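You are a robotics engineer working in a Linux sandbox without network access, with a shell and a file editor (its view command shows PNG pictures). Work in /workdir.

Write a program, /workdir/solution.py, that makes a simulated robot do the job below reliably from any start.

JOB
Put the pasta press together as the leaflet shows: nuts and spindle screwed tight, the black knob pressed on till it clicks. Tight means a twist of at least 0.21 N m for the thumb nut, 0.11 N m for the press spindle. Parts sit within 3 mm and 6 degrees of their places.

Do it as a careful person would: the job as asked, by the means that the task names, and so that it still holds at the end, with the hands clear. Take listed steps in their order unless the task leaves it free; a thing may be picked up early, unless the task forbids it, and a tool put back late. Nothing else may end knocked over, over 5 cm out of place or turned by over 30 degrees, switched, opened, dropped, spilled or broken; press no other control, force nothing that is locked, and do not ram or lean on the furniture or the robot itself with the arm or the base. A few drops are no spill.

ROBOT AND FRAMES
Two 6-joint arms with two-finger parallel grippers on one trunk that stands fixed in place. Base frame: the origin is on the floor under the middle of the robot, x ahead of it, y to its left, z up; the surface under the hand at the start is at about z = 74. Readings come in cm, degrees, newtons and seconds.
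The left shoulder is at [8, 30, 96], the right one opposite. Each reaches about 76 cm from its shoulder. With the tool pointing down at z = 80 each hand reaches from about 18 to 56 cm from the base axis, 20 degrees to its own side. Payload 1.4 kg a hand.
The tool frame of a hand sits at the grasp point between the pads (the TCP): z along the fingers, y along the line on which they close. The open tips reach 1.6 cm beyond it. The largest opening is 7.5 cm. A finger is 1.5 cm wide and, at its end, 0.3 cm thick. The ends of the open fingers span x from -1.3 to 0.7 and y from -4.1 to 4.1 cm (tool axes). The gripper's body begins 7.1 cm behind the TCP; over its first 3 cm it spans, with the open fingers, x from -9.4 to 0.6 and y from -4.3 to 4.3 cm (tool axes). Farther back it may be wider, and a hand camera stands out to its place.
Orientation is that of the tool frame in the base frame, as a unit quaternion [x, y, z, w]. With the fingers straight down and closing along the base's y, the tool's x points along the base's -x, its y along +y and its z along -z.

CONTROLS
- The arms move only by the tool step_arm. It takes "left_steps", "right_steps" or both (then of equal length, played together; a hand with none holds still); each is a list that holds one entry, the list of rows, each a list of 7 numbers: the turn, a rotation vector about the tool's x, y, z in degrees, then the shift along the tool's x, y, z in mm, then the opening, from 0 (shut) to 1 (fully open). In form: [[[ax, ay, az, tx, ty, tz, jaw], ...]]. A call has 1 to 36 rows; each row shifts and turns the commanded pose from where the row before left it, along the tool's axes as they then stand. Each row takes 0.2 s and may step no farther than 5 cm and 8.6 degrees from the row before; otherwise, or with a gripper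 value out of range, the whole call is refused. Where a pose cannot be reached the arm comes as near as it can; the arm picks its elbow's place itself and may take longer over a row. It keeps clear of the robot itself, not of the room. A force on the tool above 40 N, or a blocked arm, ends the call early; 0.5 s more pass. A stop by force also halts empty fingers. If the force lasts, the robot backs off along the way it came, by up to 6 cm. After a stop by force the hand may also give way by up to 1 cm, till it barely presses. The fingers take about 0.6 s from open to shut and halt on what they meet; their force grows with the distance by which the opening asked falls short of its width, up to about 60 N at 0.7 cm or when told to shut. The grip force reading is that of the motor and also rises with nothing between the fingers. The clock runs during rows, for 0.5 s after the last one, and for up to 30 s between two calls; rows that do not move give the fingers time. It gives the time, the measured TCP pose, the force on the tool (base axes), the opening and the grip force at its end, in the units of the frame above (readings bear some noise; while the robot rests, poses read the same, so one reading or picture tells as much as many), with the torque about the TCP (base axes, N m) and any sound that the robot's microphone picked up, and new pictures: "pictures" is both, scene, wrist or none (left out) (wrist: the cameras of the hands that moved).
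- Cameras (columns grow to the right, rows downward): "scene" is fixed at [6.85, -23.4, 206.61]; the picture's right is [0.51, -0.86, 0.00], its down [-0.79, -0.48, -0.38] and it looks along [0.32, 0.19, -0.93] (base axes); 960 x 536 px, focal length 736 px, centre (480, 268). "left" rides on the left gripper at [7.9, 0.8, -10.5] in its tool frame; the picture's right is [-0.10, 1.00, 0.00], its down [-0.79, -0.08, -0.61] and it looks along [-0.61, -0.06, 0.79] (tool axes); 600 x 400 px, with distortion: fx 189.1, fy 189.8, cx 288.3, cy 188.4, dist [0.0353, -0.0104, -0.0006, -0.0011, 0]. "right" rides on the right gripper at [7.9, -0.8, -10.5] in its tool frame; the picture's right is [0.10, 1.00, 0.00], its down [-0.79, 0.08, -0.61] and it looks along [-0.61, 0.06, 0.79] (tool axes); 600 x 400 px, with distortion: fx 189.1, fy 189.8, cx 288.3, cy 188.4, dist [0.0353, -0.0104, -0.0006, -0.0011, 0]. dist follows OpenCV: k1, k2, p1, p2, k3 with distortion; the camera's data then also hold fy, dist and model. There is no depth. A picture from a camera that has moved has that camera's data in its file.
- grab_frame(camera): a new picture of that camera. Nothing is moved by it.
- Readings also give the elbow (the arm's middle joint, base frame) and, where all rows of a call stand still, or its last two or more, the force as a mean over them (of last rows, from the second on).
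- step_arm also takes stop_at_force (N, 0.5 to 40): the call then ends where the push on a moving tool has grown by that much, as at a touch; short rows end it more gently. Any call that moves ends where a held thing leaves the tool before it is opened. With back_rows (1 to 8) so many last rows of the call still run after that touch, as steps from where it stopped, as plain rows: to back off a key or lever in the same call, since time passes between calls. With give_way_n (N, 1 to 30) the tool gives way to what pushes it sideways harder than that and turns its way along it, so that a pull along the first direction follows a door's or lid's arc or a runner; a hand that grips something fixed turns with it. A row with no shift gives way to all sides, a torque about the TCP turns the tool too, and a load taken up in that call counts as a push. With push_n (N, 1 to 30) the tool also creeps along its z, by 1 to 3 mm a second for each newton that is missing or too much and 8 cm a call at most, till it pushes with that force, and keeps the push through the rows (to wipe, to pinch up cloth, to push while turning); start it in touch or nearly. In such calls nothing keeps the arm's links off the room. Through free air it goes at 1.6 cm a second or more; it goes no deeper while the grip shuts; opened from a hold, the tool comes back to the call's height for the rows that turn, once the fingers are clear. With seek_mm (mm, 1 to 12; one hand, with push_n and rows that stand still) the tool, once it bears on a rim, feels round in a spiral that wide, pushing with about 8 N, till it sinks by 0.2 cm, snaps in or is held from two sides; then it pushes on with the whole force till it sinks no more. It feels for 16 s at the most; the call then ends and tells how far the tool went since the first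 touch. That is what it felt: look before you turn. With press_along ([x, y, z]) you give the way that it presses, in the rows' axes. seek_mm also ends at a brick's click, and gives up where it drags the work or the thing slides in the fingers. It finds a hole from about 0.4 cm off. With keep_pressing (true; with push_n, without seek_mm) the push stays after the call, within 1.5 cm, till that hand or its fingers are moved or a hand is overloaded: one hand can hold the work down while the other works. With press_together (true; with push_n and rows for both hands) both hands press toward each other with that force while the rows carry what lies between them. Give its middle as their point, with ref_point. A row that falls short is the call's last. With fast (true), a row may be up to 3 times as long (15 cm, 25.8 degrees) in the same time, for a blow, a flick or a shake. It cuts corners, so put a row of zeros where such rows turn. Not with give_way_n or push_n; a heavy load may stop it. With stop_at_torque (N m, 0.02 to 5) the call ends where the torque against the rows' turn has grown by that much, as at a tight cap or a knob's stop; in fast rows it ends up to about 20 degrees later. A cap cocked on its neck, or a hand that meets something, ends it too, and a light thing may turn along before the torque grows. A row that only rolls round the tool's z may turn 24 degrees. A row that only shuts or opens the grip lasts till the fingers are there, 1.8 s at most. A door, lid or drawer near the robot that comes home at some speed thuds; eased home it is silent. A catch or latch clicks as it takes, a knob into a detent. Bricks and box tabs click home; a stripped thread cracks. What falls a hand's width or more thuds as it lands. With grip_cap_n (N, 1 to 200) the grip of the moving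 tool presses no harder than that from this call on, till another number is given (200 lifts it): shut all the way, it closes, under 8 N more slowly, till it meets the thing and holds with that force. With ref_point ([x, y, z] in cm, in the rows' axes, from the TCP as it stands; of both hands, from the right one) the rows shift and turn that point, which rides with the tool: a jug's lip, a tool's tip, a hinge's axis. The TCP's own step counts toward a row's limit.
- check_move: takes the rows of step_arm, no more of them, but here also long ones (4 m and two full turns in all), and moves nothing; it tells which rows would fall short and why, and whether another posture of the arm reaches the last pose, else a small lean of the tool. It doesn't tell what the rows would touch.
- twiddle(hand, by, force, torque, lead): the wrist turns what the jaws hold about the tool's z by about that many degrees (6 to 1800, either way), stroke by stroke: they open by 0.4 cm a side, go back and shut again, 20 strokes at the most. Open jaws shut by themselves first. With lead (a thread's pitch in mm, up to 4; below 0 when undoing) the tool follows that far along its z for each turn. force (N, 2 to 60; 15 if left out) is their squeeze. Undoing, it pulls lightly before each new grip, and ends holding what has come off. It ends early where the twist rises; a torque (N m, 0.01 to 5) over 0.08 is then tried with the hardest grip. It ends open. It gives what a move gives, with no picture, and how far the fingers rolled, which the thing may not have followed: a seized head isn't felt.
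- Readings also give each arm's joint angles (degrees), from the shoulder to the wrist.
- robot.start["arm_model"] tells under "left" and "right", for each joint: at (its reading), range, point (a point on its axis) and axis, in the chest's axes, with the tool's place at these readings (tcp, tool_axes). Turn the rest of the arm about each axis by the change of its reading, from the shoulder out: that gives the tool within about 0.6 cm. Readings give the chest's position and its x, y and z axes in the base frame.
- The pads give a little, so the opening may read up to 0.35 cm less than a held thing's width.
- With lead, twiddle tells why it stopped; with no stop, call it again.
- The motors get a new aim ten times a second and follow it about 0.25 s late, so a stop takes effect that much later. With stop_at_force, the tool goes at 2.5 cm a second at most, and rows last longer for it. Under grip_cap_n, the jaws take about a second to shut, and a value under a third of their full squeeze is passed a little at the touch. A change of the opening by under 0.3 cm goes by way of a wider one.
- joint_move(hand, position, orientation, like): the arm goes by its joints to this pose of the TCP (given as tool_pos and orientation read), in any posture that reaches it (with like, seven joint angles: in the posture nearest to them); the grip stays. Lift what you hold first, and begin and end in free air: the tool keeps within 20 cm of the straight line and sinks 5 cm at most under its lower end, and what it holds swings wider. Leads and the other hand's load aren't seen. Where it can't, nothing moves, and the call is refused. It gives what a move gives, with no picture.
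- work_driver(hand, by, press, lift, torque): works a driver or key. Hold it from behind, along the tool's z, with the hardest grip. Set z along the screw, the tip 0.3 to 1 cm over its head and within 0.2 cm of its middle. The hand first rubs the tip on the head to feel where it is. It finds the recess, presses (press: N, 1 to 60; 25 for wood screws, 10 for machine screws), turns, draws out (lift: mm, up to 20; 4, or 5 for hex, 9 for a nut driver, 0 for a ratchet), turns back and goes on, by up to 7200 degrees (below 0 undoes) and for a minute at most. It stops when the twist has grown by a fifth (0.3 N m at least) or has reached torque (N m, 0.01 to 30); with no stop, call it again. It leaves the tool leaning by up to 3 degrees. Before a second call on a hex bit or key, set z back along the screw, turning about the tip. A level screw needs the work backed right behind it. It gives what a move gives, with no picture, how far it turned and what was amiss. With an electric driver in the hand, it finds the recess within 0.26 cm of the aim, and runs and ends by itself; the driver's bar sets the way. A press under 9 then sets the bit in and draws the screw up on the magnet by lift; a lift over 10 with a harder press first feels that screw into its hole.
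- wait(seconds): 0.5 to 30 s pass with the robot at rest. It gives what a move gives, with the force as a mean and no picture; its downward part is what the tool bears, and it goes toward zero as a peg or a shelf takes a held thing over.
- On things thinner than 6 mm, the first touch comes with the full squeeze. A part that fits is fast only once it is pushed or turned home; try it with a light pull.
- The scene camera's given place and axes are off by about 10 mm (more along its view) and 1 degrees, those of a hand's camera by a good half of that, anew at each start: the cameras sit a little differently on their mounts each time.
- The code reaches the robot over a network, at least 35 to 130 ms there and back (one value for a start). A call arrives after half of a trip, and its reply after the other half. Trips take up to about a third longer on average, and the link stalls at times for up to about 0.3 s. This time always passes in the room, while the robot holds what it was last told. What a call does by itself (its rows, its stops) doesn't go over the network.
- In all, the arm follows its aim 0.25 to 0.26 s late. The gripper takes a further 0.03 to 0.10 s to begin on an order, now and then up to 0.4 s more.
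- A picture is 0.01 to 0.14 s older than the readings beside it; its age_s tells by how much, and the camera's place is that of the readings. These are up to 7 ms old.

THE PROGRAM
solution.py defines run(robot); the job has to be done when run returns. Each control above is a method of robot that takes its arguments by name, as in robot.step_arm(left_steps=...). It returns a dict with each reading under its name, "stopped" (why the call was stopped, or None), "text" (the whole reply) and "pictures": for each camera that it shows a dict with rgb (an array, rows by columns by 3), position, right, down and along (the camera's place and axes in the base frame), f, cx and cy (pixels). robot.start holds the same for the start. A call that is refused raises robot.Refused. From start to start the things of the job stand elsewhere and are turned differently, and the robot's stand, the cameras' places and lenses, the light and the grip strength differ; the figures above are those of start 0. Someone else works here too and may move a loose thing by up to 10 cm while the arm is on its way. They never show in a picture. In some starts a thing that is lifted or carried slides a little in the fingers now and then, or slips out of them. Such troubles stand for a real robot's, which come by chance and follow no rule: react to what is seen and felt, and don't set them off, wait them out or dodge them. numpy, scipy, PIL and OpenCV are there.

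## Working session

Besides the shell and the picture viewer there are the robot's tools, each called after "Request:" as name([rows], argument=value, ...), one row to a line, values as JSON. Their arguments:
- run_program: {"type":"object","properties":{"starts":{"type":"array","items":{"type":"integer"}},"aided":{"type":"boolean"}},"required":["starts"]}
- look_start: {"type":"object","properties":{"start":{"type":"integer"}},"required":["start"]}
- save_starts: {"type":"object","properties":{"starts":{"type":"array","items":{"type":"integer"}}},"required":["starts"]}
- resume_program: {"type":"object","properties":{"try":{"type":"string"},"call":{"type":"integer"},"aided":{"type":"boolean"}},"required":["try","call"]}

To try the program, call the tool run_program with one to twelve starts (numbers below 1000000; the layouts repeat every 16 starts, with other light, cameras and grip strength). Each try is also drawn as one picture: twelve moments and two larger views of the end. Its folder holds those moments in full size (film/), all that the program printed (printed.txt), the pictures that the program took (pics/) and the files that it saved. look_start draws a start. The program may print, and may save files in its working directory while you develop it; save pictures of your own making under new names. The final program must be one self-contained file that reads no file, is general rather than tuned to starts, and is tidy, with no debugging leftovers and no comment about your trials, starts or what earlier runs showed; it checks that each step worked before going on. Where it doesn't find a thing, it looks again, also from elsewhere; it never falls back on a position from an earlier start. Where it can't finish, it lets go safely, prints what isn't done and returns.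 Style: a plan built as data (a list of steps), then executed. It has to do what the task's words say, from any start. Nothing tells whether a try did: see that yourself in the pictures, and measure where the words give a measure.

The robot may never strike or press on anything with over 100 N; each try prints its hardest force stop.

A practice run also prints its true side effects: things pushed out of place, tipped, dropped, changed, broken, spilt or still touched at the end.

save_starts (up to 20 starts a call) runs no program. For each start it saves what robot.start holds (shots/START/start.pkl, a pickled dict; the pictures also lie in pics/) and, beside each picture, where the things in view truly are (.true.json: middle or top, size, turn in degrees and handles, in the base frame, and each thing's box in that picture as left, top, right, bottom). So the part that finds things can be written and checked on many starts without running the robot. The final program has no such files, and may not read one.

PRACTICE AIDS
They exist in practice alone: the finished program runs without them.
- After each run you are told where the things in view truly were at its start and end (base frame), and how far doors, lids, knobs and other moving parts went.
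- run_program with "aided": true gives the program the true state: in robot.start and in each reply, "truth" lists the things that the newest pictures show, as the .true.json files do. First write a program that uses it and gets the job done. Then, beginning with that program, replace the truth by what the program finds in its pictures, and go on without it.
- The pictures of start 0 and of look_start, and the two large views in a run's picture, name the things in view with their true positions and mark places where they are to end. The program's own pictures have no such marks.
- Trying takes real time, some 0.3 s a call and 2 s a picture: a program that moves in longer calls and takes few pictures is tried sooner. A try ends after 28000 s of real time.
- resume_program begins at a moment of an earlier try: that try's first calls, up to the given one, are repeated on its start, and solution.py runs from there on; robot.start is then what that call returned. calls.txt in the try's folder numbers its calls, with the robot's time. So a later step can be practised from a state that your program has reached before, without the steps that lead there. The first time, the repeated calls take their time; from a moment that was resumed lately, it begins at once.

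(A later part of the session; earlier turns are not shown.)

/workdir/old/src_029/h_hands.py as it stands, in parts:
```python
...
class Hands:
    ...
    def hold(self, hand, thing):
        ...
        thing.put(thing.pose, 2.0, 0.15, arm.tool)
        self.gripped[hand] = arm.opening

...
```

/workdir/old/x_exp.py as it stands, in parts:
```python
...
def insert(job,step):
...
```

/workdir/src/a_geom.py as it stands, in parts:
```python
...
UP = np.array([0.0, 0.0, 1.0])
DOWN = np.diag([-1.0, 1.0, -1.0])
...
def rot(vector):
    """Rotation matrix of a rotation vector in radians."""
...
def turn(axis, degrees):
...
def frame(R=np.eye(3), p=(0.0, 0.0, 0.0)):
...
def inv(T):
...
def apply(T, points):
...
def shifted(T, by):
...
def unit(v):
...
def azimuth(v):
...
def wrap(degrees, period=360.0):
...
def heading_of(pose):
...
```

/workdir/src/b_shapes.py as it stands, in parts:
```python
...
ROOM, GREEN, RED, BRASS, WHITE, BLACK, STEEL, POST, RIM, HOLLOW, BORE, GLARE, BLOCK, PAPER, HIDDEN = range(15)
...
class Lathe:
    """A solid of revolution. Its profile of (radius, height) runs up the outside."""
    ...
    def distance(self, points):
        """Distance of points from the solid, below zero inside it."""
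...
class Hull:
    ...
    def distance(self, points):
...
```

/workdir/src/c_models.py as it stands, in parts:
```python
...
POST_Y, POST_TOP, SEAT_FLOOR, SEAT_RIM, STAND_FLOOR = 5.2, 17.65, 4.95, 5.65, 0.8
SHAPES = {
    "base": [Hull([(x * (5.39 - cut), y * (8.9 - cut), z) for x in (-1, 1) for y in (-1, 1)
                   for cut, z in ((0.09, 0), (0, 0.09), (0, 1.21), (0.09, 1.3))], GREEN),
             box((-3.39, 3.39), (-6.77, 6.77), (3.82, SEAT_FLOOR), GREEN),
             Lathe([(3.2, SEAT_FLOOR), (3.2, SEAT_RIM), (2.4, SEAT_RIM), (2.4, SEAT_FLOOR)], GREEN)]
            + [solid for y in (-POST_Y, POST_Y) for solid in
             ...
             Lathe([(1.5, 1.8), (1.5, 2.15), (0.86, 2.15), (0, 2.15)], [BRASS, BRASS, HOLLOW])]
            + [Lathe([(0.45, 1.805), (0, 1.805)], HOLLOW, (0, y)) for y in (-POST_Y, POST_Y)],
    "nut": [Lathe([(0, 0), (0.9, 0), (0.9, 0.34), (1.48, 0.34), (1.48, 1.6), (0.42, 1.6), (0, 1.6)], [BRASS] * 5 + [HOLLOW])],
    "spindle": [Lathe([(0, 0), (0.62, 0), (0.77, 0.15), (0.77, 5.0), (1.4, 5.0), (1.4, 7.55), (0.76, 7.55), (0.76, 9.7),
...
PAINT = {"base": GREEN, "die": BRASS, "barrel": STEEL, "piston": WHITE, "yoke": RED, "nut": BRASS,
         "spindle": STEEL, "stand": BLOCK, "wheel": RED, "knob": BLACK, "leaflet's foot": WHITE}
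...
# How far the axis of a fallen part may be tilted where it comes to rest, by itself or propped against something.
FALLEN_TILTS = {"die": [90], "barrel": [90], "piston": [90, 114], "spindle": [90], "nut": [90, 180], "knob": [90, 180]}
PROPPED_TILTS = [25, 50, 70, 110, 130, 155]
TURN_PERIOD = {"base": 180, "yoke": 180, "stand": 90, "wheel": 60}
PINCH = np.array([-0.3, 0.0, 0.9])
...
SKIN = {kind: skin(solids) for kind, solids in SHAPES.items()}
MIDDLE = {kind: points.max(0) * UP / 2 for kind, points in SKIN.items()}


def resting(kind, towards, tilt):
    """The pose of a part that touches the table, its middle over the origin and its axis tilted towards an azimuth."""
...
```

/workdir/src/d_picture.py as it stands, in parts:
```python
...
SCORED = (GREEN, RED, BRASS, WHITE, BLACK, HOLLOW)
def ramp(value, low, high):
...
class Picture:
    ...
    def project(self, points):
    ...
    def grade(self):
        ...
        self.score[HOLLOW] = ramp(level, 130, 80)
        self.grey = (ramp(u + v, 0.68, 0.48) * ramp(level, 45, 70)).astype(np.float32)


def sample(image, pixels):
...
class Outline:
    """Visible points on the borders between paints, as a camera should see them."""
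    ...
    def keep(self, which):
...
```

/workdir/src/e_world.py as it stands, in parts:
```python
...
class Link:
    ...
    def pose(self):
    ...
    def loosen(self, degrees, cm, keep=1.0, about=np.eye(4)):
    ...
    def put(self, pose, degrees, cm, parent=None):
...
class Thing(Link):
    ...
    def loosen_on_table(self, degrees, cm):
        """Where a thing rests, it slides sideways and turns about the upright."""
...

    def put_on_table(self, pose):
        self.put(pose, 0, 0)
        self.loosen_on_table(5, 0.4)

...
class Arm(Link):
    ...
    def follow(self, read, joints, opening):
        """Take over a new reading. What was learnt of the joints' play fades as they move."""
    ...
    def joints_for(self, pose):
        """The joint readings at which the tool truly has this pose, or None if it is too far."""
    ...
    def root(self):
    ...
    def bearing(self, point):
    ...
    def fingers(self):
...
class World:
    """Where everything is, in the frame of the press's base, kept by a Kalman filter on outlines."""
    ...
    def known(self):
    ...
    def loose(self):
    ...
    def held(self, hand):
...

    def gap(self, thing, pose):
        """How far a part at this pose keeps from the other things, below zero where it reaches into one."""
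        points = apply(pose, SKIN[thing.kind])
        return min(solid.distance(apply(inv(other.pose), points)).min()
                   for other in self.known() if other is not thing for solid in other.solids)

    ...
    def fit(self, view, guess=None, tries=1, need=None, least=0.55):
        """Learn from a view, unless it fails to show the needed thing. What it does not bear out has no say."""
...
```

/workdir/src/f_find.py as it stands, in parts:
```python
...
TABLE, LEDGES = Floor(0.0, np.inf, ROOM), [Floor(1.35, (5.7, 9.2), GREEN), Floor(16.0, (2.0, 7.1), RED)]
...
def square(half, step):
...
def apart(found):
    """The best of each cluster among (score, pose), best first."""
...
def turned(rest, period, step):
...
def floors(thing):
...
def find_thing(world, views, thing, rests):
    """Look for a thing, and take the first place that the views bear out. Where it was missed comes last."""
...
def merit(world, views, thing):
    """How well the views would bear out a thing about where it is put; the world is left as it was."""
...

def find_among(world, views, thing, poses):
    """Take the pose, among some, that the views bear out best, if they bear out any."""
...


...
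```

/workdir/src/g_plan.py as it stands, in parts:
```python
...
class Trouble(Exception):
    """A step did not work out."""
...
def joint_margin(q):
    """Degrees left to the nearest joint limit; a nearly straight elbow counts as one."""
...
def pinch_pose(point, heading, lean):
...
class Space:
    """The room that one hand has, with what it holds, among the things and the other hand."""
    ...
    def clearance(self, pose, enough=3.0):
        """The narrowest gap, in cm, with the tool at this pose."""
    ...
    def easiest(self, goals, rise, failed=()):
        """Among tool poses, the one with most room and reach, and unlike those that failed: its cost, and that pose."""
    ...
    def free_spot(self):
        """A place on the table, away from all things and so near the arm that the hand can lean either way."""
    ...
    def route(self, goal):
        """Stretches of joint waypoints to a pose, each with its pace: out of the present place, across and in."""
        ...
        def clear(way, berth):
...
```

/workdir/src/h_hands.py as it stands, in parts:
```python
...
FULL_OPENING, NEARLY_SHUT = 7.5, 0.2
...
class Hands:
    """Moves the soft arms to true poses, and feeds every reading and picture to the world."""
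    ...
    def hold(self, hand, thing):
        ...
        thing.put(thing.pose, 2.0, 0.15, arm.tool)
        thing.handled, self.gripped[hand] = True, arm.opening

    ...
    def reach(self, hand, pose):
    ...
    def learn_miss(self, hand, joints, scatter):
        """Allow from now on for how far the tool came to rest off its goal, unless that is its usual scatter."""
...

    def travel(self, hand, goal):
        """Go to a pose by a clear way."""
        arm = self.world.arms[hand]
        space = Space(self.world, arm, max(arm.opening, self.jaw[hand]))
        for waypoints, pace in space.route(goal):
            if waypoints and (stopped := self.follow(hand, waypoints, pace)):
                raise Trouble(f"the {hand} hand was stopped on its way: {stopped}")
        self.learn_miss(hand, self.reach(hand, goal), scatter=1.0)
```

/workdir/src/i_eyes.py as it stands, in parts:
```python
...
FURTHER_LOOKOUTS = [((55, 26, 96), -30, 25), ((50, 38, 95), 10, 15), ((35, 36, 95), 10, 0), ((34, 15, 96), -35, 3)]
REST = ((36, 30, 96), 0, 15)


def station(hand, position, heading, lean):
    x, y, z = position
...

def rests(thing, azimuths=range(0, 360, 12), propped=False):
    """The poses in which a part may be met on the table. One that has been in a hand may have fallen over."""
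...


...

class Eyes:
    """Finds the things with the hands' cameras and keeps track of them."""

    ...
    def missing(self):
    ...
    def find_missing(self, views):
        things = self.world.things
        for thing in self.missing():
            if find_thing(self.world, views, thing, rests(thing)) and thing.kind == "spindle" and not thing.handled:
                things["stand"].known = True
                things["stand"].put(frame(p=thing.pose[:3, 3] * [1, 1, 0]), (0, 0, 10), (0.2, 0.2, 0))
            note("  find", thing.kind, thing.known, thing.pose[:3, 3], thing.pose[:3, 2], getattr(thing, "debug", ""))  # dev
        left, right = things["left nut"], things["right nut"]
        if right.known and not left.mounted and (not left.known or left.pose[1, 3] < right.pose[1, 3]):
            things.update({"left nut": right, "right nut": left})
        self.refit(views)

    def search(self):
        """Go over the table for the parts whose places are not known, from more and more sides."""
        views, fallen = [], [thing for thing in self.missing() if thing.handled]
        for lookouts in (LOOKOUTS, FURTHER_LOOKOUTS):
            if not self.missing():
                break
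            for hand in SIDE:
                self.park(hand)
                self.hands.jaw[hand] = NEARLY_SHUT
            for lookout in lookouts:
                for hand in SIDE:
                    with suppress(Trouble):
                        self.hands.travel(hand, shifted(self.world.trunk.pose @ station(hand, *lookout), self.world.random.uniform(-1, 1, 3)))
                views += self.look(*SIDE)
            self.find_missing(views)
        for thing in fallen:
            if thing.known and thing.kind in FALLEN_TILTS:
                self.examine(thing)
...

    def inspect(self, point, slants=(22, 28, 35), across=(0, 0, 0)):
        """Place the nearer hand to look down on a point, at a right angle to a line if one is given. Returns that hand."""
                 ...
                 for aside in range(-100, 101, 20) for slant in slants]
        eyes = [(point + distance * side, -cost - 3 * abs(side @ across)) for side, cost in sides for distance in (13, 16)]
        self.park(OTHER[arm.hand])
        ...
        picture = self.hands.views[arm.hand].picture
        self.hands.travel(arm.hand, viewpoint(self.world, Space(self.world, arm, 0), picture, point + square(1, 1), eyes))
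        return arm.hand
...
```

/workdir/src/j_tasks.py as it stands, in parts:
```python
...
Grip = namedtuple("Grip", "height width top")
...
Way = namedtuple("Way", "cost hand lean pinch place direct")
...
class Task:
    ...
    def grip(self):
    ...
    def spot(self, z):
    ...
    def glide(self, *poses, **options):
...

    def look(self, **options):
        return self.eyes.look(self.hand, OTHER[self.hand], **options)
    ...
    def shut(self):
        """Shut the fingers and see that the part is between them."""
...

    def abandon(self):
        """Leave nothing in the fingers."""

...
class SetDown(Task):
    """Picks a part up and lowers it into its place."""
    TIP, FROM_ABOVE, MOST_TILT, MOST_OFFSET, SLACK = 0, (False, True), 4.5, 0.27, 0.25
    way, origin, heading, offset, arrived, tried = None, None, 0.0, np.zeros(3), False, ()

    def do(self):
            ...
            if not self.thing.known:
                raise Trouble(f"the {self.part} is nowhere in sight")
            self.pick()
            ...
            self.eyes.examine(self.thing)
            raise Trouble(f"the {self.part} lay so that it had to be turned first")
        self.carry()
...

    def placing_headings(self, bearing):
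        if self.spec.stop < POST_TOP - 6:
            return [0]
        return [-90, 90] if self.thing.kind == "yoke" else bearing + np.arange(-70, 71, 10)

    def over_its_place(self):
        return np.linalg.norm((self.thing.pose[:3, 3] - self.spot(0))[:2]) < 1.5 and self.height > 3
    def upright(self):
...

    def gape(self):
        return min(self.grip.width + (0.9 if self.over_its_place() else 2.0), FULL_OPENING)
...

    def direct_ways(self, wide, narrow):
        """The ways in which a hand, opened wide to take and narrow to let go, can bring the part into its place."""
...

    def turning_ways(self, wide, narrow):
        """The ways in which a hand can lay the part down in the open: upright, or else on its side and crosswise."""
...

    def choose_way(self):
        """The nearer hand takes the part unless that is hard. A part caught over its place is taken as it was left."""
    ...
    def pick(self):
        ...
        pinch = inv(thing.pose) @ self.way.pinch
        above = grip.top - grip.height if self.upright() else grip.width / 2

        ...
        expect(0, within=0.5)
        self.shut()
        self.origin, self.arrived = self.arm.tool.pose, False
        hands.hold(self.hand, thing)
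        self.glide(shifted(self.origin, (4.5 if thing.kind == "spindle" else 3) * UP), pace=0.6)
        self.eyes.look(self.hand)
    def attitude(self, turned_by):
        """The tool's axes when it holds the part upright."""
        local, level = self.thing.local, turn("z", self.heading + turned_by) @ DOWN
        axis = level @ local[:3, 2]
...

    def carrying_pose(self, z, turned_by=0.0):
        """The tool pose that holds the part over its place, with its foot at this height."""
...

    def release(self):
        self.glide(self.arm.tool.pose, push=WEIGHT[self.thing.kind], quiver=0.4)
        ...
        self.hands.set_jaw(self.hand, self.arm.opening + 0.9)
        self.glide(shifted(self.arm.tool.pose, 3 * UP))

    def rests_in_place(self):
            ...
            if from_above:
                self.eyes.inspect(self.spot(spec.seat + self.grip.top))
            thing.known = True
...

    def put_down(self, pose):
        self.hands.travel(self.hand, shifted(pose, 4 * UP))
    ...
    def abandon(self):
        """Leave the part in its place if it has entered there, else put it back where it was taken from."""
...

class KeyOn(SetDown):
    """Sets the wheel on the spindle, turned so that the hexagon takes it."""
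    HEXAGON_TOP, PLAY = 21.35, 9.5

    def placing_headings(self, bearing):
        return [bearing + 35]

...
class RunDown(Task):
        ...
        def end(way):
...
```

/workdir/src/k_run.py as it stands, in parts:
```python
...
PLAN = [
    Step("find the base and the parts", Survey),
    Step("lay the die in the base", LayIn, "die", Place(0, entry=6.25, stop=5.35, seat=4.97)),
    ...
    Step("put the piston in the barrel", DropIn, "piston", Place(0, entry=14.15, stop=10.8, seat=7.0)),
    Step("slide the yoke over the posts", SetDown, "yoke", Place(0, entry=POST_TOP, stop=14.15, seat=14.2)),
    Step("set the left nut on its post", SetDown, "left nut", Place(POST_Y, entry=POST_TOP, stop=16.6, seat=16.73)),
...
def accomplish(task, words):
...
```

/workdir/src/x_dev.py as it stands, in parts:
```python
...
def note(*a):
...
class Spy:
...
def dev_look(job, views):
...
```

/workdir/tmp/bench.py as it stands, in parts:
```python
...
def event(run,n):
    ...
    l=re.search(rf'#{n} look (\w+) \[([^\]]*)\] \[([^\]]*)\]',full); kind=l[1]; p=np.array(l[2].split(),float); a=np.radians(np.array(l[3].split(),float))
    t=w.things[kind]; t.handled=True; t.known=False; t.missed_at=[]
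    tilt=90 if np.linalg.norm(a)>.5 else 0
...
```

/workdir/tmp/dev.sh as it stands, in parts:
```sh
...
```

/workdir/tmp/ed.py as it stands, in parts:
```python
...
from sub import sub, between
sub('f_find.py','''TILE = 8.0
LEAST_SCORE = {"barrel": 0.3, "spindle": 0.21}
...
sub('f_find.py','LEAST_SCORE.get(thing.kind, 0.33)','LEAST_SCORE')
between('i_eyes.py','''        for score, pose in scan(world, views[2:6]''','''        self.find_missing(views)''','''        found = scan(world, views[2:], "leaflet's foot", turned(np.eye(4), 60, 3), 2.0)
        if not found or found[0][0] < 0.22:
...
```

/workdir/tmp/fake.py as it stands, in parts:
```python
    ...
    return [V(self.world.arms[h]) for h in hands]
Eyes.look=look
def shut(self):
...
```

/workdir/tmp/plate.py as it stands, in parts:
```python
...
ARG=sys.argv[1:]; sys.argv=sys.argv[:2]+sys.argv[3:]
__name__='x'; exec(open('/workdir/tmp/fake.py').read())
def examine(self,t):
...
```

View /workdir/tmp/a.png

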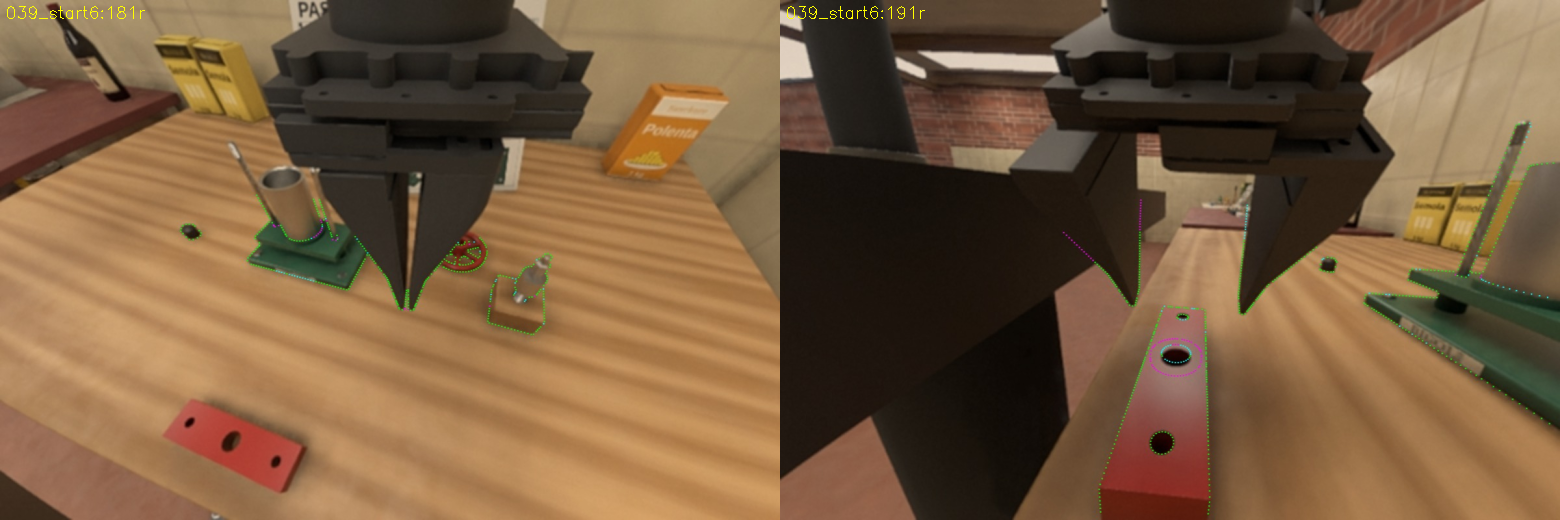

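```bash
cd /workdir; python - <<'E'
import sys; sys.path.insert(0,'tmp')
from sub import sub, between
# models
sub('c_models.py','''            + [Lathe([(0.45, 1.805), (0, 1.805)], HOLLOW, (0, y)) for y in (-POST_Y, POST_Y)],''',
'''            + [Lathe([(0.45, 1.805), (0, 1.805)], HOLLOW, (0, y)) for y in (-POST_Y, POST_Y)]
            + [Lathe([(0, -0.005), (r, -0.005)], HOLLOW, (0, y)) for r, y in ((0.45, -POST_Y), (0.86, 0), (0.45, POST_Y))],''')
sub('c_models.py','''FALLEN_TILTS = {"die": [90], "barrel": [90], "piston": [90, 114], "spindle": [90], "nut": [90, 180], "knob": [90, 180]}''',
'''FALLEN_TILTS = {"die": [90, 180], "barrel": [90], "piston": [90, 114], "yoke": [8, 30, 90, 180], "nut": [90, 180],
                "spindle": [90], "wheel": [180], "knob": [90, 180]}''')
between('c_models.py','def resting','','''def resting(kind, towards, tilt, spin=0):
    """The pose of a part that touches the table, its middle over the origin and its axis tilted towards an azimuth."""
    R = turn("z", towards) @ turn("y", tilt) @ turn("z", spin)
    return frame(R, [*-R[:2] @ MIDDLE[kind], -(SKIN[kind] @ R[2]).min()])
''')
sub('c_models.py','''for kind, points in SKIN.items()}
''','''for kind, points in SKIN.items()}
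RADIUS = {kind: np.linalg.norm(points - MIDDLE[kind], axis=1).max() for kind, points in SKIN.items()}
''')
sub('d_picture.py','''        self.grey = ''','''        self.steely = ramp(u + v, 0.9, 0.2).astype(np.float32)
        self.grey = ''')
# world
sub('e_world.py','''    def gap(self, thing, pose):
        """How far a part at this pose keeps from the other things, below zero where it reaches into one."""
        points = apply(pose, SKIN[thing.kind])
        return min(solid.distance(apply(inv(other.pose), points)).min()
                   for other in self.known() if other is not thing for solid in other.solids)''',
'''    def gap(self, thing, pose, without=()):
        """How far a part at this pose keeps from the other things, below zero where it reaches into one."""
        points = apply(pose, SKIN[thing.kind])
        return min(solid.distance(apply(inv(other.pose), points)).min()
                   for other in self.known() if other not in (thing, *without) for solid in other.solids)''')
# find
sub('f_find.py','''def find_among(''','''def best_nearby(view, kind, pose):
    """Slide a part to where the picture is most like its paint inside the outline and least outside: that contrast, and the pose."""
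    picture, paint, shifts = view.picture, PAINT[kind], square(0.4, 0.03) * RADIUS[kind]
    outline = Outline(picture, view.camera, [(SHAPES[kind], pose)], [0])
    outline.keep(outline.outer == ROOM)
    if len(outline.body) < 12:
        return 0.0, pose
    pixels = picture.project(np.float32(outline.seen) + np.float32(shifts @ view.camera[:3, :3])[:, None])
    like = picture.score[paint] if paint in SCORED else 2.3 * picture.steely
    contrast = sum(np.clip(sample(like, pixels - out) - sample(like, pixels + out), -1, 1).mean(1)
                   for out in (2 * outline.normal, 4 * outline.normal))
    return contrast.max(), shifted(pose, shifts[contrast.argmax()])


def wrong_face(view, thing):
    """Whether a view shows another face than the pose says. Only the die's top has holes, and only the yoke's has brass."""
    picture, middle = view.picture, MIDDLE[thing.kind]
    facing = unit(apply(inv(thing.pose), view.camera[:3, 3]) - middle)[2]
    if thing.kind not in ("die", "yoke") or abs(facing) < 0.3:
        return False
    pixels = picture.project(apply(inv(view.camera) @ thing.pose, square(1.2, 0.1) + 2 * middle * (facing > 0))).reshape(25, 25, 2)
    shade = np.log(sample(picture.rgb, pixels).sum(2) + 24)
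    holes = (shade - cv2.GaussianBlur(shade, (0, 0), 2.5)).std() > 0.04
    brass = sample(picture.score[BRASS], pixels).mean() > 0.12
    thing.debug = (facing, (shade - cv2.GaussianBlur(shade, (0, 0), 2.5)).std(), sample(picture.score[BRASS], pixels).mean())  # dev
    return (holes if thing.kind == "die" else brass) != (facing > 0)


def find_among(''')
# eyes
between('i_eyes.py','def rests(','class Eyes','''def rests(thing, step=12.0, propped=False):
    """The poses in which a part may be met on the table. One that has been disturbed may have fallen over."""
    kind, period = thing.kind, TURN_PERIOD.get(thing.kind, 0)
    poses = turned(frame(p=STAND_FLOOR * UP * (kind == "spindle")), period, 8)
    for tilt in FALLEN_TILTS[kind] * thing.disturbed + (PROPPED_TILTS if propped else []):
        if tilt == 180:
            poses += turned(resting(kind, 0, tilt), period, 8)
        else:
            poses += [resting(kind, towards, tilt, spin) for towards in np.arange(0, 360, step) for spin in {0, period / 2}]
    return poses


def likely_rests(world, view, thing):
    """The poses that a fallen part may have about where it was found, those first whose colours suit a view."""
    middle, near_things = apply(thing.pose, MIDDLE[thing.kind]), world.gap(thing, thing.pose) < 0.8
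    found = [best_nearby(view, thing.kind, shifted(rest, [*middle[:2], floor.z])) for floor in floors(thing)
             if -1 < middle[2] - floor.z < 8 and (np.abs(middle[:2]) < floor.reach).all()
             for rest in rests(thing, 28 / RADIUS[thing.kind], near_things and floor is TABLE and PAINT[thing.kind] in SCORED)]
    poses = (pose for _, pose in sorted(found, key=lambda entry: -entry[0]) if world.gap(thing, pose, world.loose()) > -0.55)
    return list(islice(poses, 50 if PAINT[thing.kind] in SCORED else 1)) or [thing.pose]


''')
between('i_eyes.py','        for thing in fallen:','    def look(','''        for thing in self.missing():
            thing.disturbed = True
        for thing in fallen:
            if thing.known:
                self.examine(thing)

    def examine(self, thing):
        """Tell from close by how a fallen part lies: from above along which line, from lower down which end is which."""
        world, poses, merits, across = self.world, [], 0.0, np.zeros(3)
        for slants in [(25, 40, 55)] + [(62, 70)] * (thing.kind in SECOND_LOOK):
            hand = self.inspect(apply(thing.pose, SKIN[thing.kind][::5]), slants, across)
            thing.known = False
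            view, = self.look(hand)
            thing.known, poses = True, poses or likely_rests(world, view, thing)
            merits += np.array([merit_at_rest(world, view, thing, pose) for pose in poses])
            note("  merits", [(round(float(merits[k]), 2), round(np.degrees(np.arccos(np.clip(poses[k][2, 2], -1, 1))))) for k in np.argsort(-merits)[:12]])  # dev
            thing.put_on_table(poses[merits.argmax()], doubt=1.0 if len(poses) > 1 else 0.3)
            if world.gap(thing, thing.pose) < 0.5:
                thing.loosen(5, 0.1, about=frame(p=MIDDLE[thing.kind]))
            thing.known = world.fit(view, need=thing, least=0.45)
            if not thing.known:
                break
            across = turn("z", 90 - SECOND_LOOK.get(thing.kind, 0)) @ thing.pose[:3, 2] * [1, 1, 0]
        note("  examined", thing.known, thing.pose[:3, 3], thing.pose[:3, 2], view.support[thing])  # dev
        dev_look(self, [view])  # dev

''')
sub('i_eyes.py','''REST = ((36, 30, 96), 0, 15)
''','''REST = ((36, 30, 96), 0, 15)
# Parts whose two ends look alike from above, and the angle to their axis at which they can be told apart.
SECOND_LOOK = {"die": 0, "nut": 90, "knob": 90}
''')
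sub('i_eyes.py','''and thing.kind == "spindle" and not thing.handled:''','''and thing.kind == "spindle" and not things["stand"].known:''')
between('i_eyes.py','    def inspect(','        sides =','''    def inspect(self, points, slants=(22, 28, 35), across=(0, 0, 0)):
        """Place the nearer hand to look down on some points, at a right angle to a line if one is given. Returns that hand."""
        point, least = points.mean(0), 12 + np.ptp(points, axis=0).max() / 2
        arm = min(self.world.arms.values(), key=lambda arm: np.linalg.norm(arm.root() - point))
''')
sub('i_eyes.py','for distance in (13, 16)]','for distance in (least, least + 3)]')
sub('i_eyes.py','picture, point + square(1, 1), eyes))','picture, points, eyes))')
sub('j_tasks.py','self.eyes.inspect(self.spot(spec.seat + self.grip.top))','self.eyes.inspect(self.spot(spec.seat + self.grip.top) + square(1, 1))')
sub('e_world.py','''    def put_on_table(self, pose):
        self.put(pose, 0, 0)
        self.loosen_on_table(5, 0.4)''','''    def put_on_table(self, pose, doubt=1.0):
        self.put(pose, 0, 0)
        self.loosen_on_table(5 * doubt, 0.4 * doubt)''')
sub('f_find.py','''def find_among(''','''def merit_at_rest(world, view, thing, pose):
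    thing.put_on_table(pose)
    return merit(world, [view], thing) - 0.3 * wrong_face(view, thing)


def find_among(''')
# hands
sub('h_hands.py','''        thing.handled, self.gripped[hand] = True, arm.opening''','''        self.gripped[hand] = arm.opening''')
between('h_hands.py','    def travel(','','''    def travel(self, hand, goal):
        """Go to a pose by a clear way. Empty fingers close no further till they are out in the open."""
        arm, jaw = self.world.arms[hand], self.jaw[hand]
        widest = max(arm.opening, jaw)
        for stretch, (waypoints, pace) in enumerate(Space(self.world, arm, widest).route(goal)):
            self.jaw[hand] = widest if stretch == 0 and not self.world.held(hand) else jaw
            if waypoints and (stopped := self.follow(hand, waypoints, pace)):
                raise Trouble(f"the {hand} hand was stopped on its way: {stopped}")
        self.learn_miss(hand, self.reach(hand, goal), scatter=1.0)
''')
E
sed -i 's/\.handled/.disturbed/g' src/*.py tmp/bench.py tmp/ex2.py; grep -n "disturbed" src/*.py | cut -c1-140; sed -n 30,75p src/b_shapes.py
```

```text
src/e_world.py:51:        self.known = self.disturbed = self.mounted = False
src/f_find.py:121:    return [TABLE] + LEDGES * (thing.disturbed and thing.kind in ("nut", "knob"))
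src/i_eyes.py:17:    """The poses in which a part may be met on the table. One that has been disturbed may have fallen over."""
src/i_eyes.py:20:    for tilt in FALLEN_TILTS[kind] * thing.disturbed + (PROPPED_TILTS if propped else []):
src/i_eyes.py:88:        views, fallen = [], [thing for thing in self.missing() if thing.disturbed]
src/i_eyes.py:102:            thing.disturbed = True
src/x_dev.py:79:    t = eyes.world.things[PLAN[index].part]; t.put(t.pose, 0, 0); t.known, t.disturbed = False, True
                    r = np.hypot(o[0] + t * rays[:, 0], o[1] + t * rays[:, 1])
                    found = [(t, (r - r0) * (r - r1) <= 0)]
                else:
                    slope = (r1 - r0) / (z1 - z0)
                    e, k = r0 + slope * (o[2] - z0), slope * rays[:, 2]
                    a = rays[:, 0] ** 2 + rays[:, 1] ** 2 - k * k
                    b = rays[:, :2] @ o[:2] - e * k
                    root = np.sqrt(b * b - a * (o[:2] @ o[:2] - e * e))
                    found = [(t, (o[2] + t * rays[:, 2] - z0) * (o[2] + t * rays[:, 2] - z1) <= 0)
                             for t in ((-b - root) / a, (-b + root) / a)]
                glares = (colour == BRASS) & (r1 < r0) & (z0 == z1) & (rays[:, 2] > -GRAZING)
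                for t, inside in found:
                    nearer = inside & (t > 0) & (t < best)
                    best[nearer], paint[nearer] = t[nearer], np.where(glares[nearer], GLARE, colour)
        return best, paint

    def edges(self, eye, step):
        """Points on the rims and on the outline seen from the eye, with their tangents."""
        o = eye - self.at
        for r, z in self.profile:
            if r > 0:
                a = np.linspace(0, 2 * np.pi, max(8, int(2 * np.pi * r / step)), endpoint=False)
                c, s = np.cos(a), np.sin(a)
                yield self.at + np.c_[r * c, r * s, z + 0 * a], np.c_[-s, c, 0 * a]
        for (r0, z0), (r1, z1), _ in self.faces():
            if z1 > z0:
                c = (r0 + (r1 - r0) * (o[2] - z0) / (z1 - z0)) / max(np.hypot(o[0], o[1]), 1e-6)
                for a in np.arctan2(o[1], o[0]) + np.array([-1, 1]) * np.arccos(c) if abs(c) < 1 else ():
                    out = np.array([np.cos(a), np.sin(a), 0.0])
                    yield along(self.at + r0 * out + z0 * UP, self.at + r1 * out + z1 * UP, step)

    def distance(self, points):
        """Distance of points from the solid, below zero inside it."""
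        d = points - self.at
        q = np.c_[np.hypot(d[:, 0], d[:, 1]), d[:, 2]]
        best, inside = np.full(len(q), np.inf), np.zeros(len(q), bool)
        for a, b in zip(self.profile, np.roll(self.profile, -1, 0)):
            if a[0] > 0 or b[0] > 0:
                t = np.clip((q - a) @ (b - a) / max((b - a) @ (b - a), 1e-9), 0, 1)
                best = np.minimum(best, np.linalg.norm(q - a - t[:, None] * (b - a), axis=1))
            if a[1] != b[1]:
                t = (q[:, 1] - a[1]) / (b[1] - a[1])
                inside ^= ((a[1] > q[:, 1]) != (b[1] > q[:, 1])) & (q[:, 0] < a[0] + t * (b[0] - a[0]))
        return np.where(inside, -best, best)
```

```bash
cd /workdir; python - <<'E'
import sys; sys.path.insert(0,'tmp')
from sub import sub, between
between('i_eyes.py','''        things = self.world.things
        for thing in self.missing():''','''            note("  find"''','''        things, stand = self.world.things, self.world.things["stand"]
        for thing in self.missing():
            if find_thing(self.world, views, thing, rests(thing)) and thing.kind == "spindle" and not (thing.disturbed and stand.known):
                stand.known = True
                stand.put(frame(p=thing.pose[:3, 3] * [1, 1, 0]), (0, 0, 10), (0.2, 0.2, 0))
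''')
f='j_tasks.py'
sub(f,'''    TIP, FROM_ABOVE, MOST_TILT, MOST_OFFSET, SLACK = 0, (False, True), 4.5, 0.27, 0.25
    way, origin, heading, offset, arrived, tried = None, None, 0.0, np.zeros(3), False, ()
''','''    TIP, FROM_ABOVE, MOST_TILT, MOST_OFFSET, SLACK = 0, (False, True), 4.5, 0.27, 0.25
    way, origin, as_taken, heading, offset, arrived, tried = None, None, None, 0.0, np.zeros(3), False, ()
''')
between(f,'    def placing_headings(self, bearing):\n        if self.spec.stop','    def over_its_place','''    def placing_headings(self, bearing):
        return [0] if self.spec.stop < POST_TOP - 6 else bearing + np.arange(-70, 71, 10)

''')
between(f,'    def gape(self):','    def direct_ways','''    def upside_down(self):
        return self.thing.pose[2, 2] < -0.8

    def overhang(self, tool):
        """How far the part stands above the pinch of a tool pose."""
        return apply(self.thing.pose, SKIN[self.thing.kind])[:, 2].max() - apply(tool, PINCH)[2]

    def gape(self):
        return min(self.grip.width + (0.9 if self.over_its_place() else 2.0), FULL_OPENING)

    def holds(self, lean):
        """Tool poses, in the part's frame, that pinch it and lean by so much against its axis."""
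        height = self.grip.top - self.grip.height if self.upside_down() else self.grip.height
        return [pinch_pose(height * UP, heading, lean) for heading in range(0, 360, 5)]

    def pinches(self, pose, lean):
        """Those of the holds that come from above where the part has this pose."""
        return [pinch for pinch in pose @ self.holds(lean) if pinch[2, 2] < 0 and abs(pinch[2, 1]) < 0.6]

''')
between(f,'    def turning_ways','    def choose_way','''    def halfway_rests(self):
        """The tilts, each with a spin, at which the part can be laid down to be taken anew."""
        return [(tilt, 0) for tilt in [0, 10] * (self.thing.kind != "spindle") + [90, 100] * (not self.upright())]

    def turning_ways(self, wide, narrow):
        """The ways in which a hand can lay the part down in the open: upright, or else on its side and crosswise."""
        spot = wide.free_spot()
        rests = [(tilt, shifted(resting(self.thing.kind, wide.arm.bearing(spot) + aside, tilt, spin), spot))
                 for tilt, spin in self.halfway_rests() for aside in (-80, 80)]
        for lean in range(-135, 136, 5):
            cost, pinch = wide.easiest(self.pinches(self.thing.pose, lean), 4, self.tried)
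            for tilt, rest in rests if pinch is not None else ():
                more, place = narrow.easiest(self.pinches(rest, lean), 4)
                yield Way(cost + more + tilt / 10, wide.arm.hand, lean, pinch, place, direct=False)

''')
sub(f,'''if self.upright() else grip.width / 2''','''if self.upright() else self.overhang(self.way.pinch)''')
sub(f,'''        self.shut()
        self.origin, self.arrived = self.arm.tool.pose, False
        hands.hold(self.hand, thing)
''','''        thing.known, thing.disturbed = False, True
        self.shut()
        hands.hold(self.hand, thing)
        self.origin, self.as_taken, self.arrived = self.arm.tool.pose, thing.local, False
''')
sub('h_hands.py','''        self.gripped[hand] = arm.opening''','''        thing.known, self.gripped[hand] = True, arm.opening''')
between(f,'''        local, level = self.thing.local, turn''','    def carrying_pose','''        level = turn("z", self.heading + turned_by) @ DOWN
        axis = level @ self.thing.local[:3, 2]
        return rot(unit(np.cross(axis, UP)) * np.arccos(np.clip(axis[2], -1, 1))) @ level

''')
sub(f,'''    def release(self):''','''    def release(self, way_out=3 * UP):''')
sub(f,'''        self.glide(shifted(self.arm.tool.pose, 3 * UP))''','''        self.glide(shifted(self.arm.tool.pose, way_out))''')
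between(f,'    def put_down(self, pose):','    def abandon(self):\n        """Leave the part','''    def way_out(self, tool):
        return max(self.overhang(tool) + 1.5, 3) * UP

    def put_down(self, pose):
        """Set the part down as a tool pose would have it, had it not slid in the fingers."""
        self.hands.travel(self.hand, shifted(pose, 4 * UP))
        for up in (1.5, -0.15):
            self.eyes.look(self.hand)
            self.glide(shifted(pose @ self.as_taken @ inv(self.thing.local), up * UP), pace=0.25, quiver=0.4)
        self.release(self.way_out(pose))

''')
sub(f,'''class KeyOn(SetDown):
    """Sets the wheel on the spindle, turned so that the hexagon takes it."""
    HEXAGON_TOP, PLAY = 21.35, 9.5
''','''class SlideOn(SetDown):
    """Slides the yoke over the posts. One that lies on its edge or its back is first stood on end."""
    EDGE = Grip(2.5, 2.15, 3.6)

    @property
    def grip(self):
        return self.EDGE if abs(self.thing.pose[2, 0]) > 0.7 else super().grip

    def holds(self, lean):
        lie = resting("yoke", 0, -90 * np.sign(self.thing.pose[2, 0]) if self.grip is self.EDGE else 180 * self.upside_down())
        return [inv(lie) @ pinch_pose(self.grip.height * UP, heading, lean) for heading in (-90, 90)]

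    def halfway_rests(self):
        return [(0, 90)] + [(90, 90)] * (not self.upright())

    def placing_headings(self, bearing):
        return [] if self.grip is self.EDGE or self.upside_down() else [-90, 90]

    def attitude(self, turned_by):
        R = super().attitude(turned_by)
        return turn("z", -wrap(azimuth(R @ self.thing.local[:3, 0]), 180)) @ R


class KeyOn(SetDown):
    """Sets the wheel on the spindle, turned so that the hexagon takes it. One on its back is first tipped over by its rim."""
    HEXAGON_TOP, PLAY, RIM = 21.35, 9.5, Grip(1.9, 1.0, 2.3)

    @property
    def grip(self):
        return self.RIM if self.upside_down() else super().grip

    def gape(self):
        return self.RIM.width + 0.8 if self.upside_down() else super().gape()

    def holds(self, lean):
        if not self.upside_down():
            return super().holds(lean)
        between_spokes = pinch_pose((4.2, 0.4 * np.sign(lean), self.RIM.height), 90, lean)
        return [inv(resting("wheel", gap, 180)) @ between_spokes for gap in range(30, 360, 60)]

    def halfway_rests(self):
        return [(70, 0), (75, 0)] if self.upside_down() else super().halfway_rests()

    def way_out(self, tool):
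        return -7 * tool[:3, 2]
''')
sub(f,'''        return [bearing + 35]''','''        return [] if self.upside_down() else [bearing + 35]''')
sub('k_run.py','over the posts", SetDown','over the posts", SlideOn')
E
cat > src/x_run.py <<'E'
def run(robot):
    dev_run(Eyes(Hands(Spy(robot), World(THINGS))))
E
tmp/dev.sh; cat > tmp/fallen2.py <<'E'
import sys,copy
ARG=sys.argv[1:]; sys.argv=sys.argv[:2]+sys.argv[4:]
__name__='x'; exec(open('/workdir/tmp/fake.py').read())
def examine(self,t):
    if t.kind=='wheel': t.put(frame(p=t.pose[:3,3]*[1,1,0]),0,0)
Eyes.examine=examine
msgs=[]; m.print=lambda s:msgs.append(s.split(': ')[-1][-22:])
cw=SetDown.choose_way
def choose(s):
    w=cw(s); msgs.append((w.hand[0],w.lean,round(float(w.cost),1))); return w
SetDown.choose_way=choose
rng=np.random.default_rng(int(ARG[2]))
CASES={'die':[180],'yoke':[180,90,30],'wheel':[180,180]}
for S in map(int,ARG[0].split(',')):
    f,e=make(S)
    for i,step in list(enumerate(PLAN))[1:-2]:
        kind=e.world.things[step.part].kind if step.part else None
        if not issubclass(step.task,SetDown): continue
        for tilt in CASES.get(kind,[]) if kind in ARG[1] else ():
            e2=copy.deepcopy(e); t=e2.world.things[step.part]; t0=time.time()
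            pts=Space(e2.world,e2.world.arms['left'],0,[t]).points
            while True:
                p=np.r_[rng.uniform(-20,12),rng.uniform(-20,20),0]; az=rng.uniform(-180,180)
                P=shifted(resting(kind,az,tilt),p)
                if e2.world.gap(t,P)>1.0: break
            t.put(P,0,0); msgs.clear(); task=step.task(e2,step); m.ATTEMPTS=4; ok=accomplish(task,step.words)
            print(S,kind,p[:2].round(),round(az),tilt,'OK' if ok else 'FAIL',round(time.time()-t0),[x for x in msgs if 'turned first' not in x and 'in sight' not in x],flush=True)
        accomplish(step.task(e,step),step.words)
E
sed -i 's/^Eyes.look=look/Eyes.look=look\ndef search(self):\n    for t in self.missing(): t.known=True\nEyes.search=search/' tmp/fake.py
export OMP_NUM_THREADS=1; timeout 500 python tmp/fallen2.py 0,1 die,yoke,wheel 1 2>&1 | tail -20 & timeout 500 python tmp/fallen2.py 2,3 die,yoke,wheel 2 2>&1 | tail -20; wait
```

```text
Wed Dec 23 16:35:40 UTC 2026
2 die [-17.   4.] 82 180 OK 22 [('l', -130, 11.3), ('r', 115, 10.6), ('r', 55, 4.0)]
2 yoke [-14. -18.] -81 180 OK 4 [('r', 35, 11.1), ('r', 75, 5.1)]
2 yoke [ 0. 19.] 66 90 FAIL 1 []
2 yoke [-17. -18.] 73 30 OK 2 [('r', 35, 5.1)]
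2 wheel [-15. -13.] 37 180 FAIL 3 []
2 wheel [-16. -19.] 120 180 FAIL 3 []
3 die [-17.  -2.] -4 180 OK 6 [('l', -130, 11.3), ('l', 60, 4.4)]
3 yoke [-4. 19.] -98 180 OK 4 [('l', 40, 10.8), ('l', 55, 4.4)]
3 yoke [-11.  17.] 102 90 FAIL 1 []
3 yoke [-20.  -8.] -176 30 OK 3 [('l', 45, 6.5)]
3 wheel [  6. -16.] -159 180 FAIL 2 []
3 wheel [11. -2.] -65 180 FAIL 2 []
0 die [-4. 18.] -128 180 OK 8 [('r', -130, 11.2), ('r', 60, 4.4)]
0 yoke [-19.  10.] 14 180 OK 4 [('r', 40, 11.0), ('r', 60, 4.8)]
0 yoke [-9. 12.] -71 90 OK 3 [('l', -40, 13.2), ('l', 55, 4.3)]
0 yoke [-13. -10.] 90 30 OK 3 [('r', 30, 5.5)]
0 wheel [-11. -14.] 169 180 FAIL 4 []
0 wheel [ -3. -15.] 44 180 FAIL 3 []
1 die [-19.   1.] -15 180 OK 22 [('l', -130, 11.3), ('r', 115, 10.6), ('r', 55, 4.0)]
1 yoke [-18.   6.] 127 180 OK 5 [('r', 45, 10.9), ('r', 55, 4.9)]
1 yoke [-15.  13.] 66 90 OK 4 [('r', -40, 12.0), ('r', 55, 4.9)]
1 yoke [-14. -17.] 128 30 OK 2 [('r', 35, 5.5)]
1 wheel [ 8. 15.] -10 180 FAIL 2 []
1 wheel [-11. -20.] 52 180 FAIL 3 []
```

```bash
cd /workdir; cat > tmp/dbg.py <<'E'
import sys,copy
sys.argv=sys.argv[:1]
__name__='x'; exec(open('/workdir/tmp/fake.py').read())
f,e=make(0); w=e.world
for n,t in w.things.items(): t.known=n in('base','leaflet','stand','wheel','knob')
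def why(sp,poses):
    return [(round(heading_of(g)),round(np.degrees(np.arcsin(-g[2,0]))),round(max(-99,min(joint_margin(sp.arm.joints_for(shifted(g,u*UP))) for u in (0,2,4)))),round(float(sp.clearance(g)),2)) for g in poses]
for i,tilt,p,az in ((13,180,(-11,-14,0),169),(4,90,(0,19,0),66),(4,90,(-11,17,0),102)):
  task=PLAN[i].task(e,PLAN[i]); t=task.thing; t.put(shifted(resting(t.kind,az,tilt),p),0,0); t.known=True
  h='right' if p[1]<0 else 'left'
  wide,narrow=(Space(w,w.arms[h],o,[t],[]) for o in (task.gape(),task.grip.width+.6)); spot=wide.free_spot()
  for lean in (-40,-30,40,45,50,55,60,65):
    print(t.kind,lean,why(wide,task.pinches(t.pose,lean)))
    for tilt,spin in task.halfway_rests()[-1:]:
        print('     ',[why(narrow,task.pinches(shifted(resting(t.kind,wide.arm.bearing(spot)+a,tilt,spin),spot),lean)) for a in (-80,80)])
  t.known=False
E
OMP_NUM_THREADS=1 python tmp/dbg.py
```

```text
wheel -40 [(-131, -40, -29, 0.22), (-191, -40, -17, 0.22), (-251, -40, 32, 0.22), (49, -40, -99, -2.62), (-11, -40, -8, 0.22), (-71, -40, 39, 0.22)]
      [[(-69, 65, -11, -1.09)], [(-269, 65, -4, -1.09)]]
wheel -30 [(-131, -30, -29, 1.57), (-191, -30, -17, 1.57), (-251, -30, 36, 1.2), (49, -30, 0, -2.62), (-11, -30, 7, 1.57), (-71, -30, 44, 1.57)]
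      [[(-69, 75, -30, -3.88)], [(-269, 75, -22, -3.88)]]
wheel 40 [(-131, 40, -47, -0.83), (-191, 40, -39, 0.73), (-251, 40, 13, 1.07), (49, 40, 40, 1.62), (-11, 40, 26, 1.62), (-71, 40, 11, 1.62)]
      [[(-249, -65, 22, -3.17)], [(-89, -65, 29, -3.17)]]
wheel 45 [(-131, 45, -48, -1.26), (-191, 45, -41, 1.28), (-251, 45, 9, 0.7), (49, 45, 37, 1.6), (-11, 45, 22, 1.6), (-71, 45, 6, 1.6)]
      [[(-249, -60, 27, -1.8)], [(-89, -60, 34, -1.8)]]
wheel 50 [(-131, 50, -50, -1.26), (-191, 50, -43, 0.68), (-251, 50, 5, 0.55), (49, 50, 33, 1.04), (-11, 50, 18, 1.04), (-71, 50, 1, 1.04)]
      [[(-249, -55, 31, -0.4)], [(-89, -55, 38, -0.4)]]
wheel 55 [(-131, 55, -51, -1.04), (-191, 55, -46, -0.46), (-251, 55, 0, -0.46), (49, 55, 31, -0.46), (-11, 55, 15, -0.46), (-71, 55, -5, -0.46)]
      [[(-249, -50, 35, 0.65)], [(-89, -50, 41, 0.65)]]
wheel 60 [(-131, 60, -53, -1.94), (-191, 60, -99, -1.94), (-251, 60, -6, -1.94), (49, 60, 28, -1.94), (-11, 60, 12, -1.94), (-71, 60, -11, -1.94)]
      [[(-249, -45, 37, 1.57)], [(-89, -45, 44, 1.57)]]
wheel 65 [(-131, 65, -55, -3.39), (-191, 65, -99, -3.39), (-251, 65, -13, -3.39), (49, 65, 25, -3.39), (-11, 65, 3, -3.39), (-71, 65, -18, -3.39)]
      [[(-249, -40, 39, 2.52)], [(-89, -40, 46, 2.52)]]
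yoke -40 [(-24, -40, -99, -3.83), (-204, -40, -58, -0.07)]
      [[(-1, 50, 11, 2.08)], [(-201, 50, -57, 3.0)]]
yoke -30 [(-24, -30, -99, -0.86), (-204, -30, -57, -0.09)]
      [[(-1, 60, 3, 2.1)], [(-201, 60, -59, 1.45)]]
yoke 40 [(-24, 40, 58, -0.07), (-204, 40, -99, -0.09)]
      [[(-181, -50, -48, -0.06)], [(-21, -50, -99, 1.61)]]
yoke 45 [(-24, 45, 53, -0.06), (-204, 45, -99, -0.12)]
      [[(-181, -45, -48, 0.71)], [(-21, -45, -26, 2.61)]]
yoke 50 [(-24, 50, 48, -0.09), (-204, 50, -99, -0.33)]
      [[(-181, -40, -47, 1.59)], [(-21, -40, -18, 3.0)]]
yoke 55 [(-24, 55, 44, -0.13), (-204, 55, -99, -0.64)]
      [[(-181, -35, -47, 2.59)], [(-21, -35, -10, 3.0)]]
yoke 60 [(-24, 60, 34, -1.34), (-204, 60, -99, -1.34)]
      [[(-181, -30, -47, 3.0)], [(-21, -30, -3, 3.0)]]
yoke 65 [(-24, 65, 23, -2.79), (-204, 65, -99, -2.79)]
      [[(-181, -25, -48, 3.0)], [(-21, -25, 4, 3.0)]]
yoke -40 [(12, -40, -99, 0.56), (-168, -40, -9, 0.82)]
      [[(-1, 50, 11, 2.08)], [(-201, 50, -57, 3.0)]]
yoke -30 [(12, -30, -1, 1.64), (-168, -30, -9, 2.17)]
      [[(-1, 60, 3, 2.1)], [(-201, 60, -59, 1.45)]]
yoke 40 [(12, 40, 43, 2.22), (-168, 40, -35, 2.22)]
      [[(-181, -50, -48, -0.06)], [(-21, -50, -99, 1.61)]]
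yoke 45 [(12, 45, 40, 2.2), (-168, 45, -38, 1.31)]
      [[(-181, -45, -48, 0.71)], [(-21, -45, -26, 2.61)]]
yoke 50 [(12, 50, 37, 1.64), (-168, 50, -40, 0.25)]
      [[(-181, -40, -47, 1.59)], [(-21, -40, -18, 3.0)]]
yoke 55 [(12, 55, 34, 0.14), (-168, 55, -43, -0.55)]
      [[(-181, -35, -47, 2.59)], [(-21, -35, -10, 3.0)]]
yoke 60 [(12, 60, 31, -1.34), (-168, 60, -99, -1.34)]
      [[(-181, -30, -47, 3.0)], [(-21, -30, -3, 3.0)]]
yoke 65 [(12, 65, 29, -2.79), (-168, 65, -99, -2.79)]
      [[(-181, -25, -48, 3.0)], [(-21, -25, 4, 3.0)]]
```

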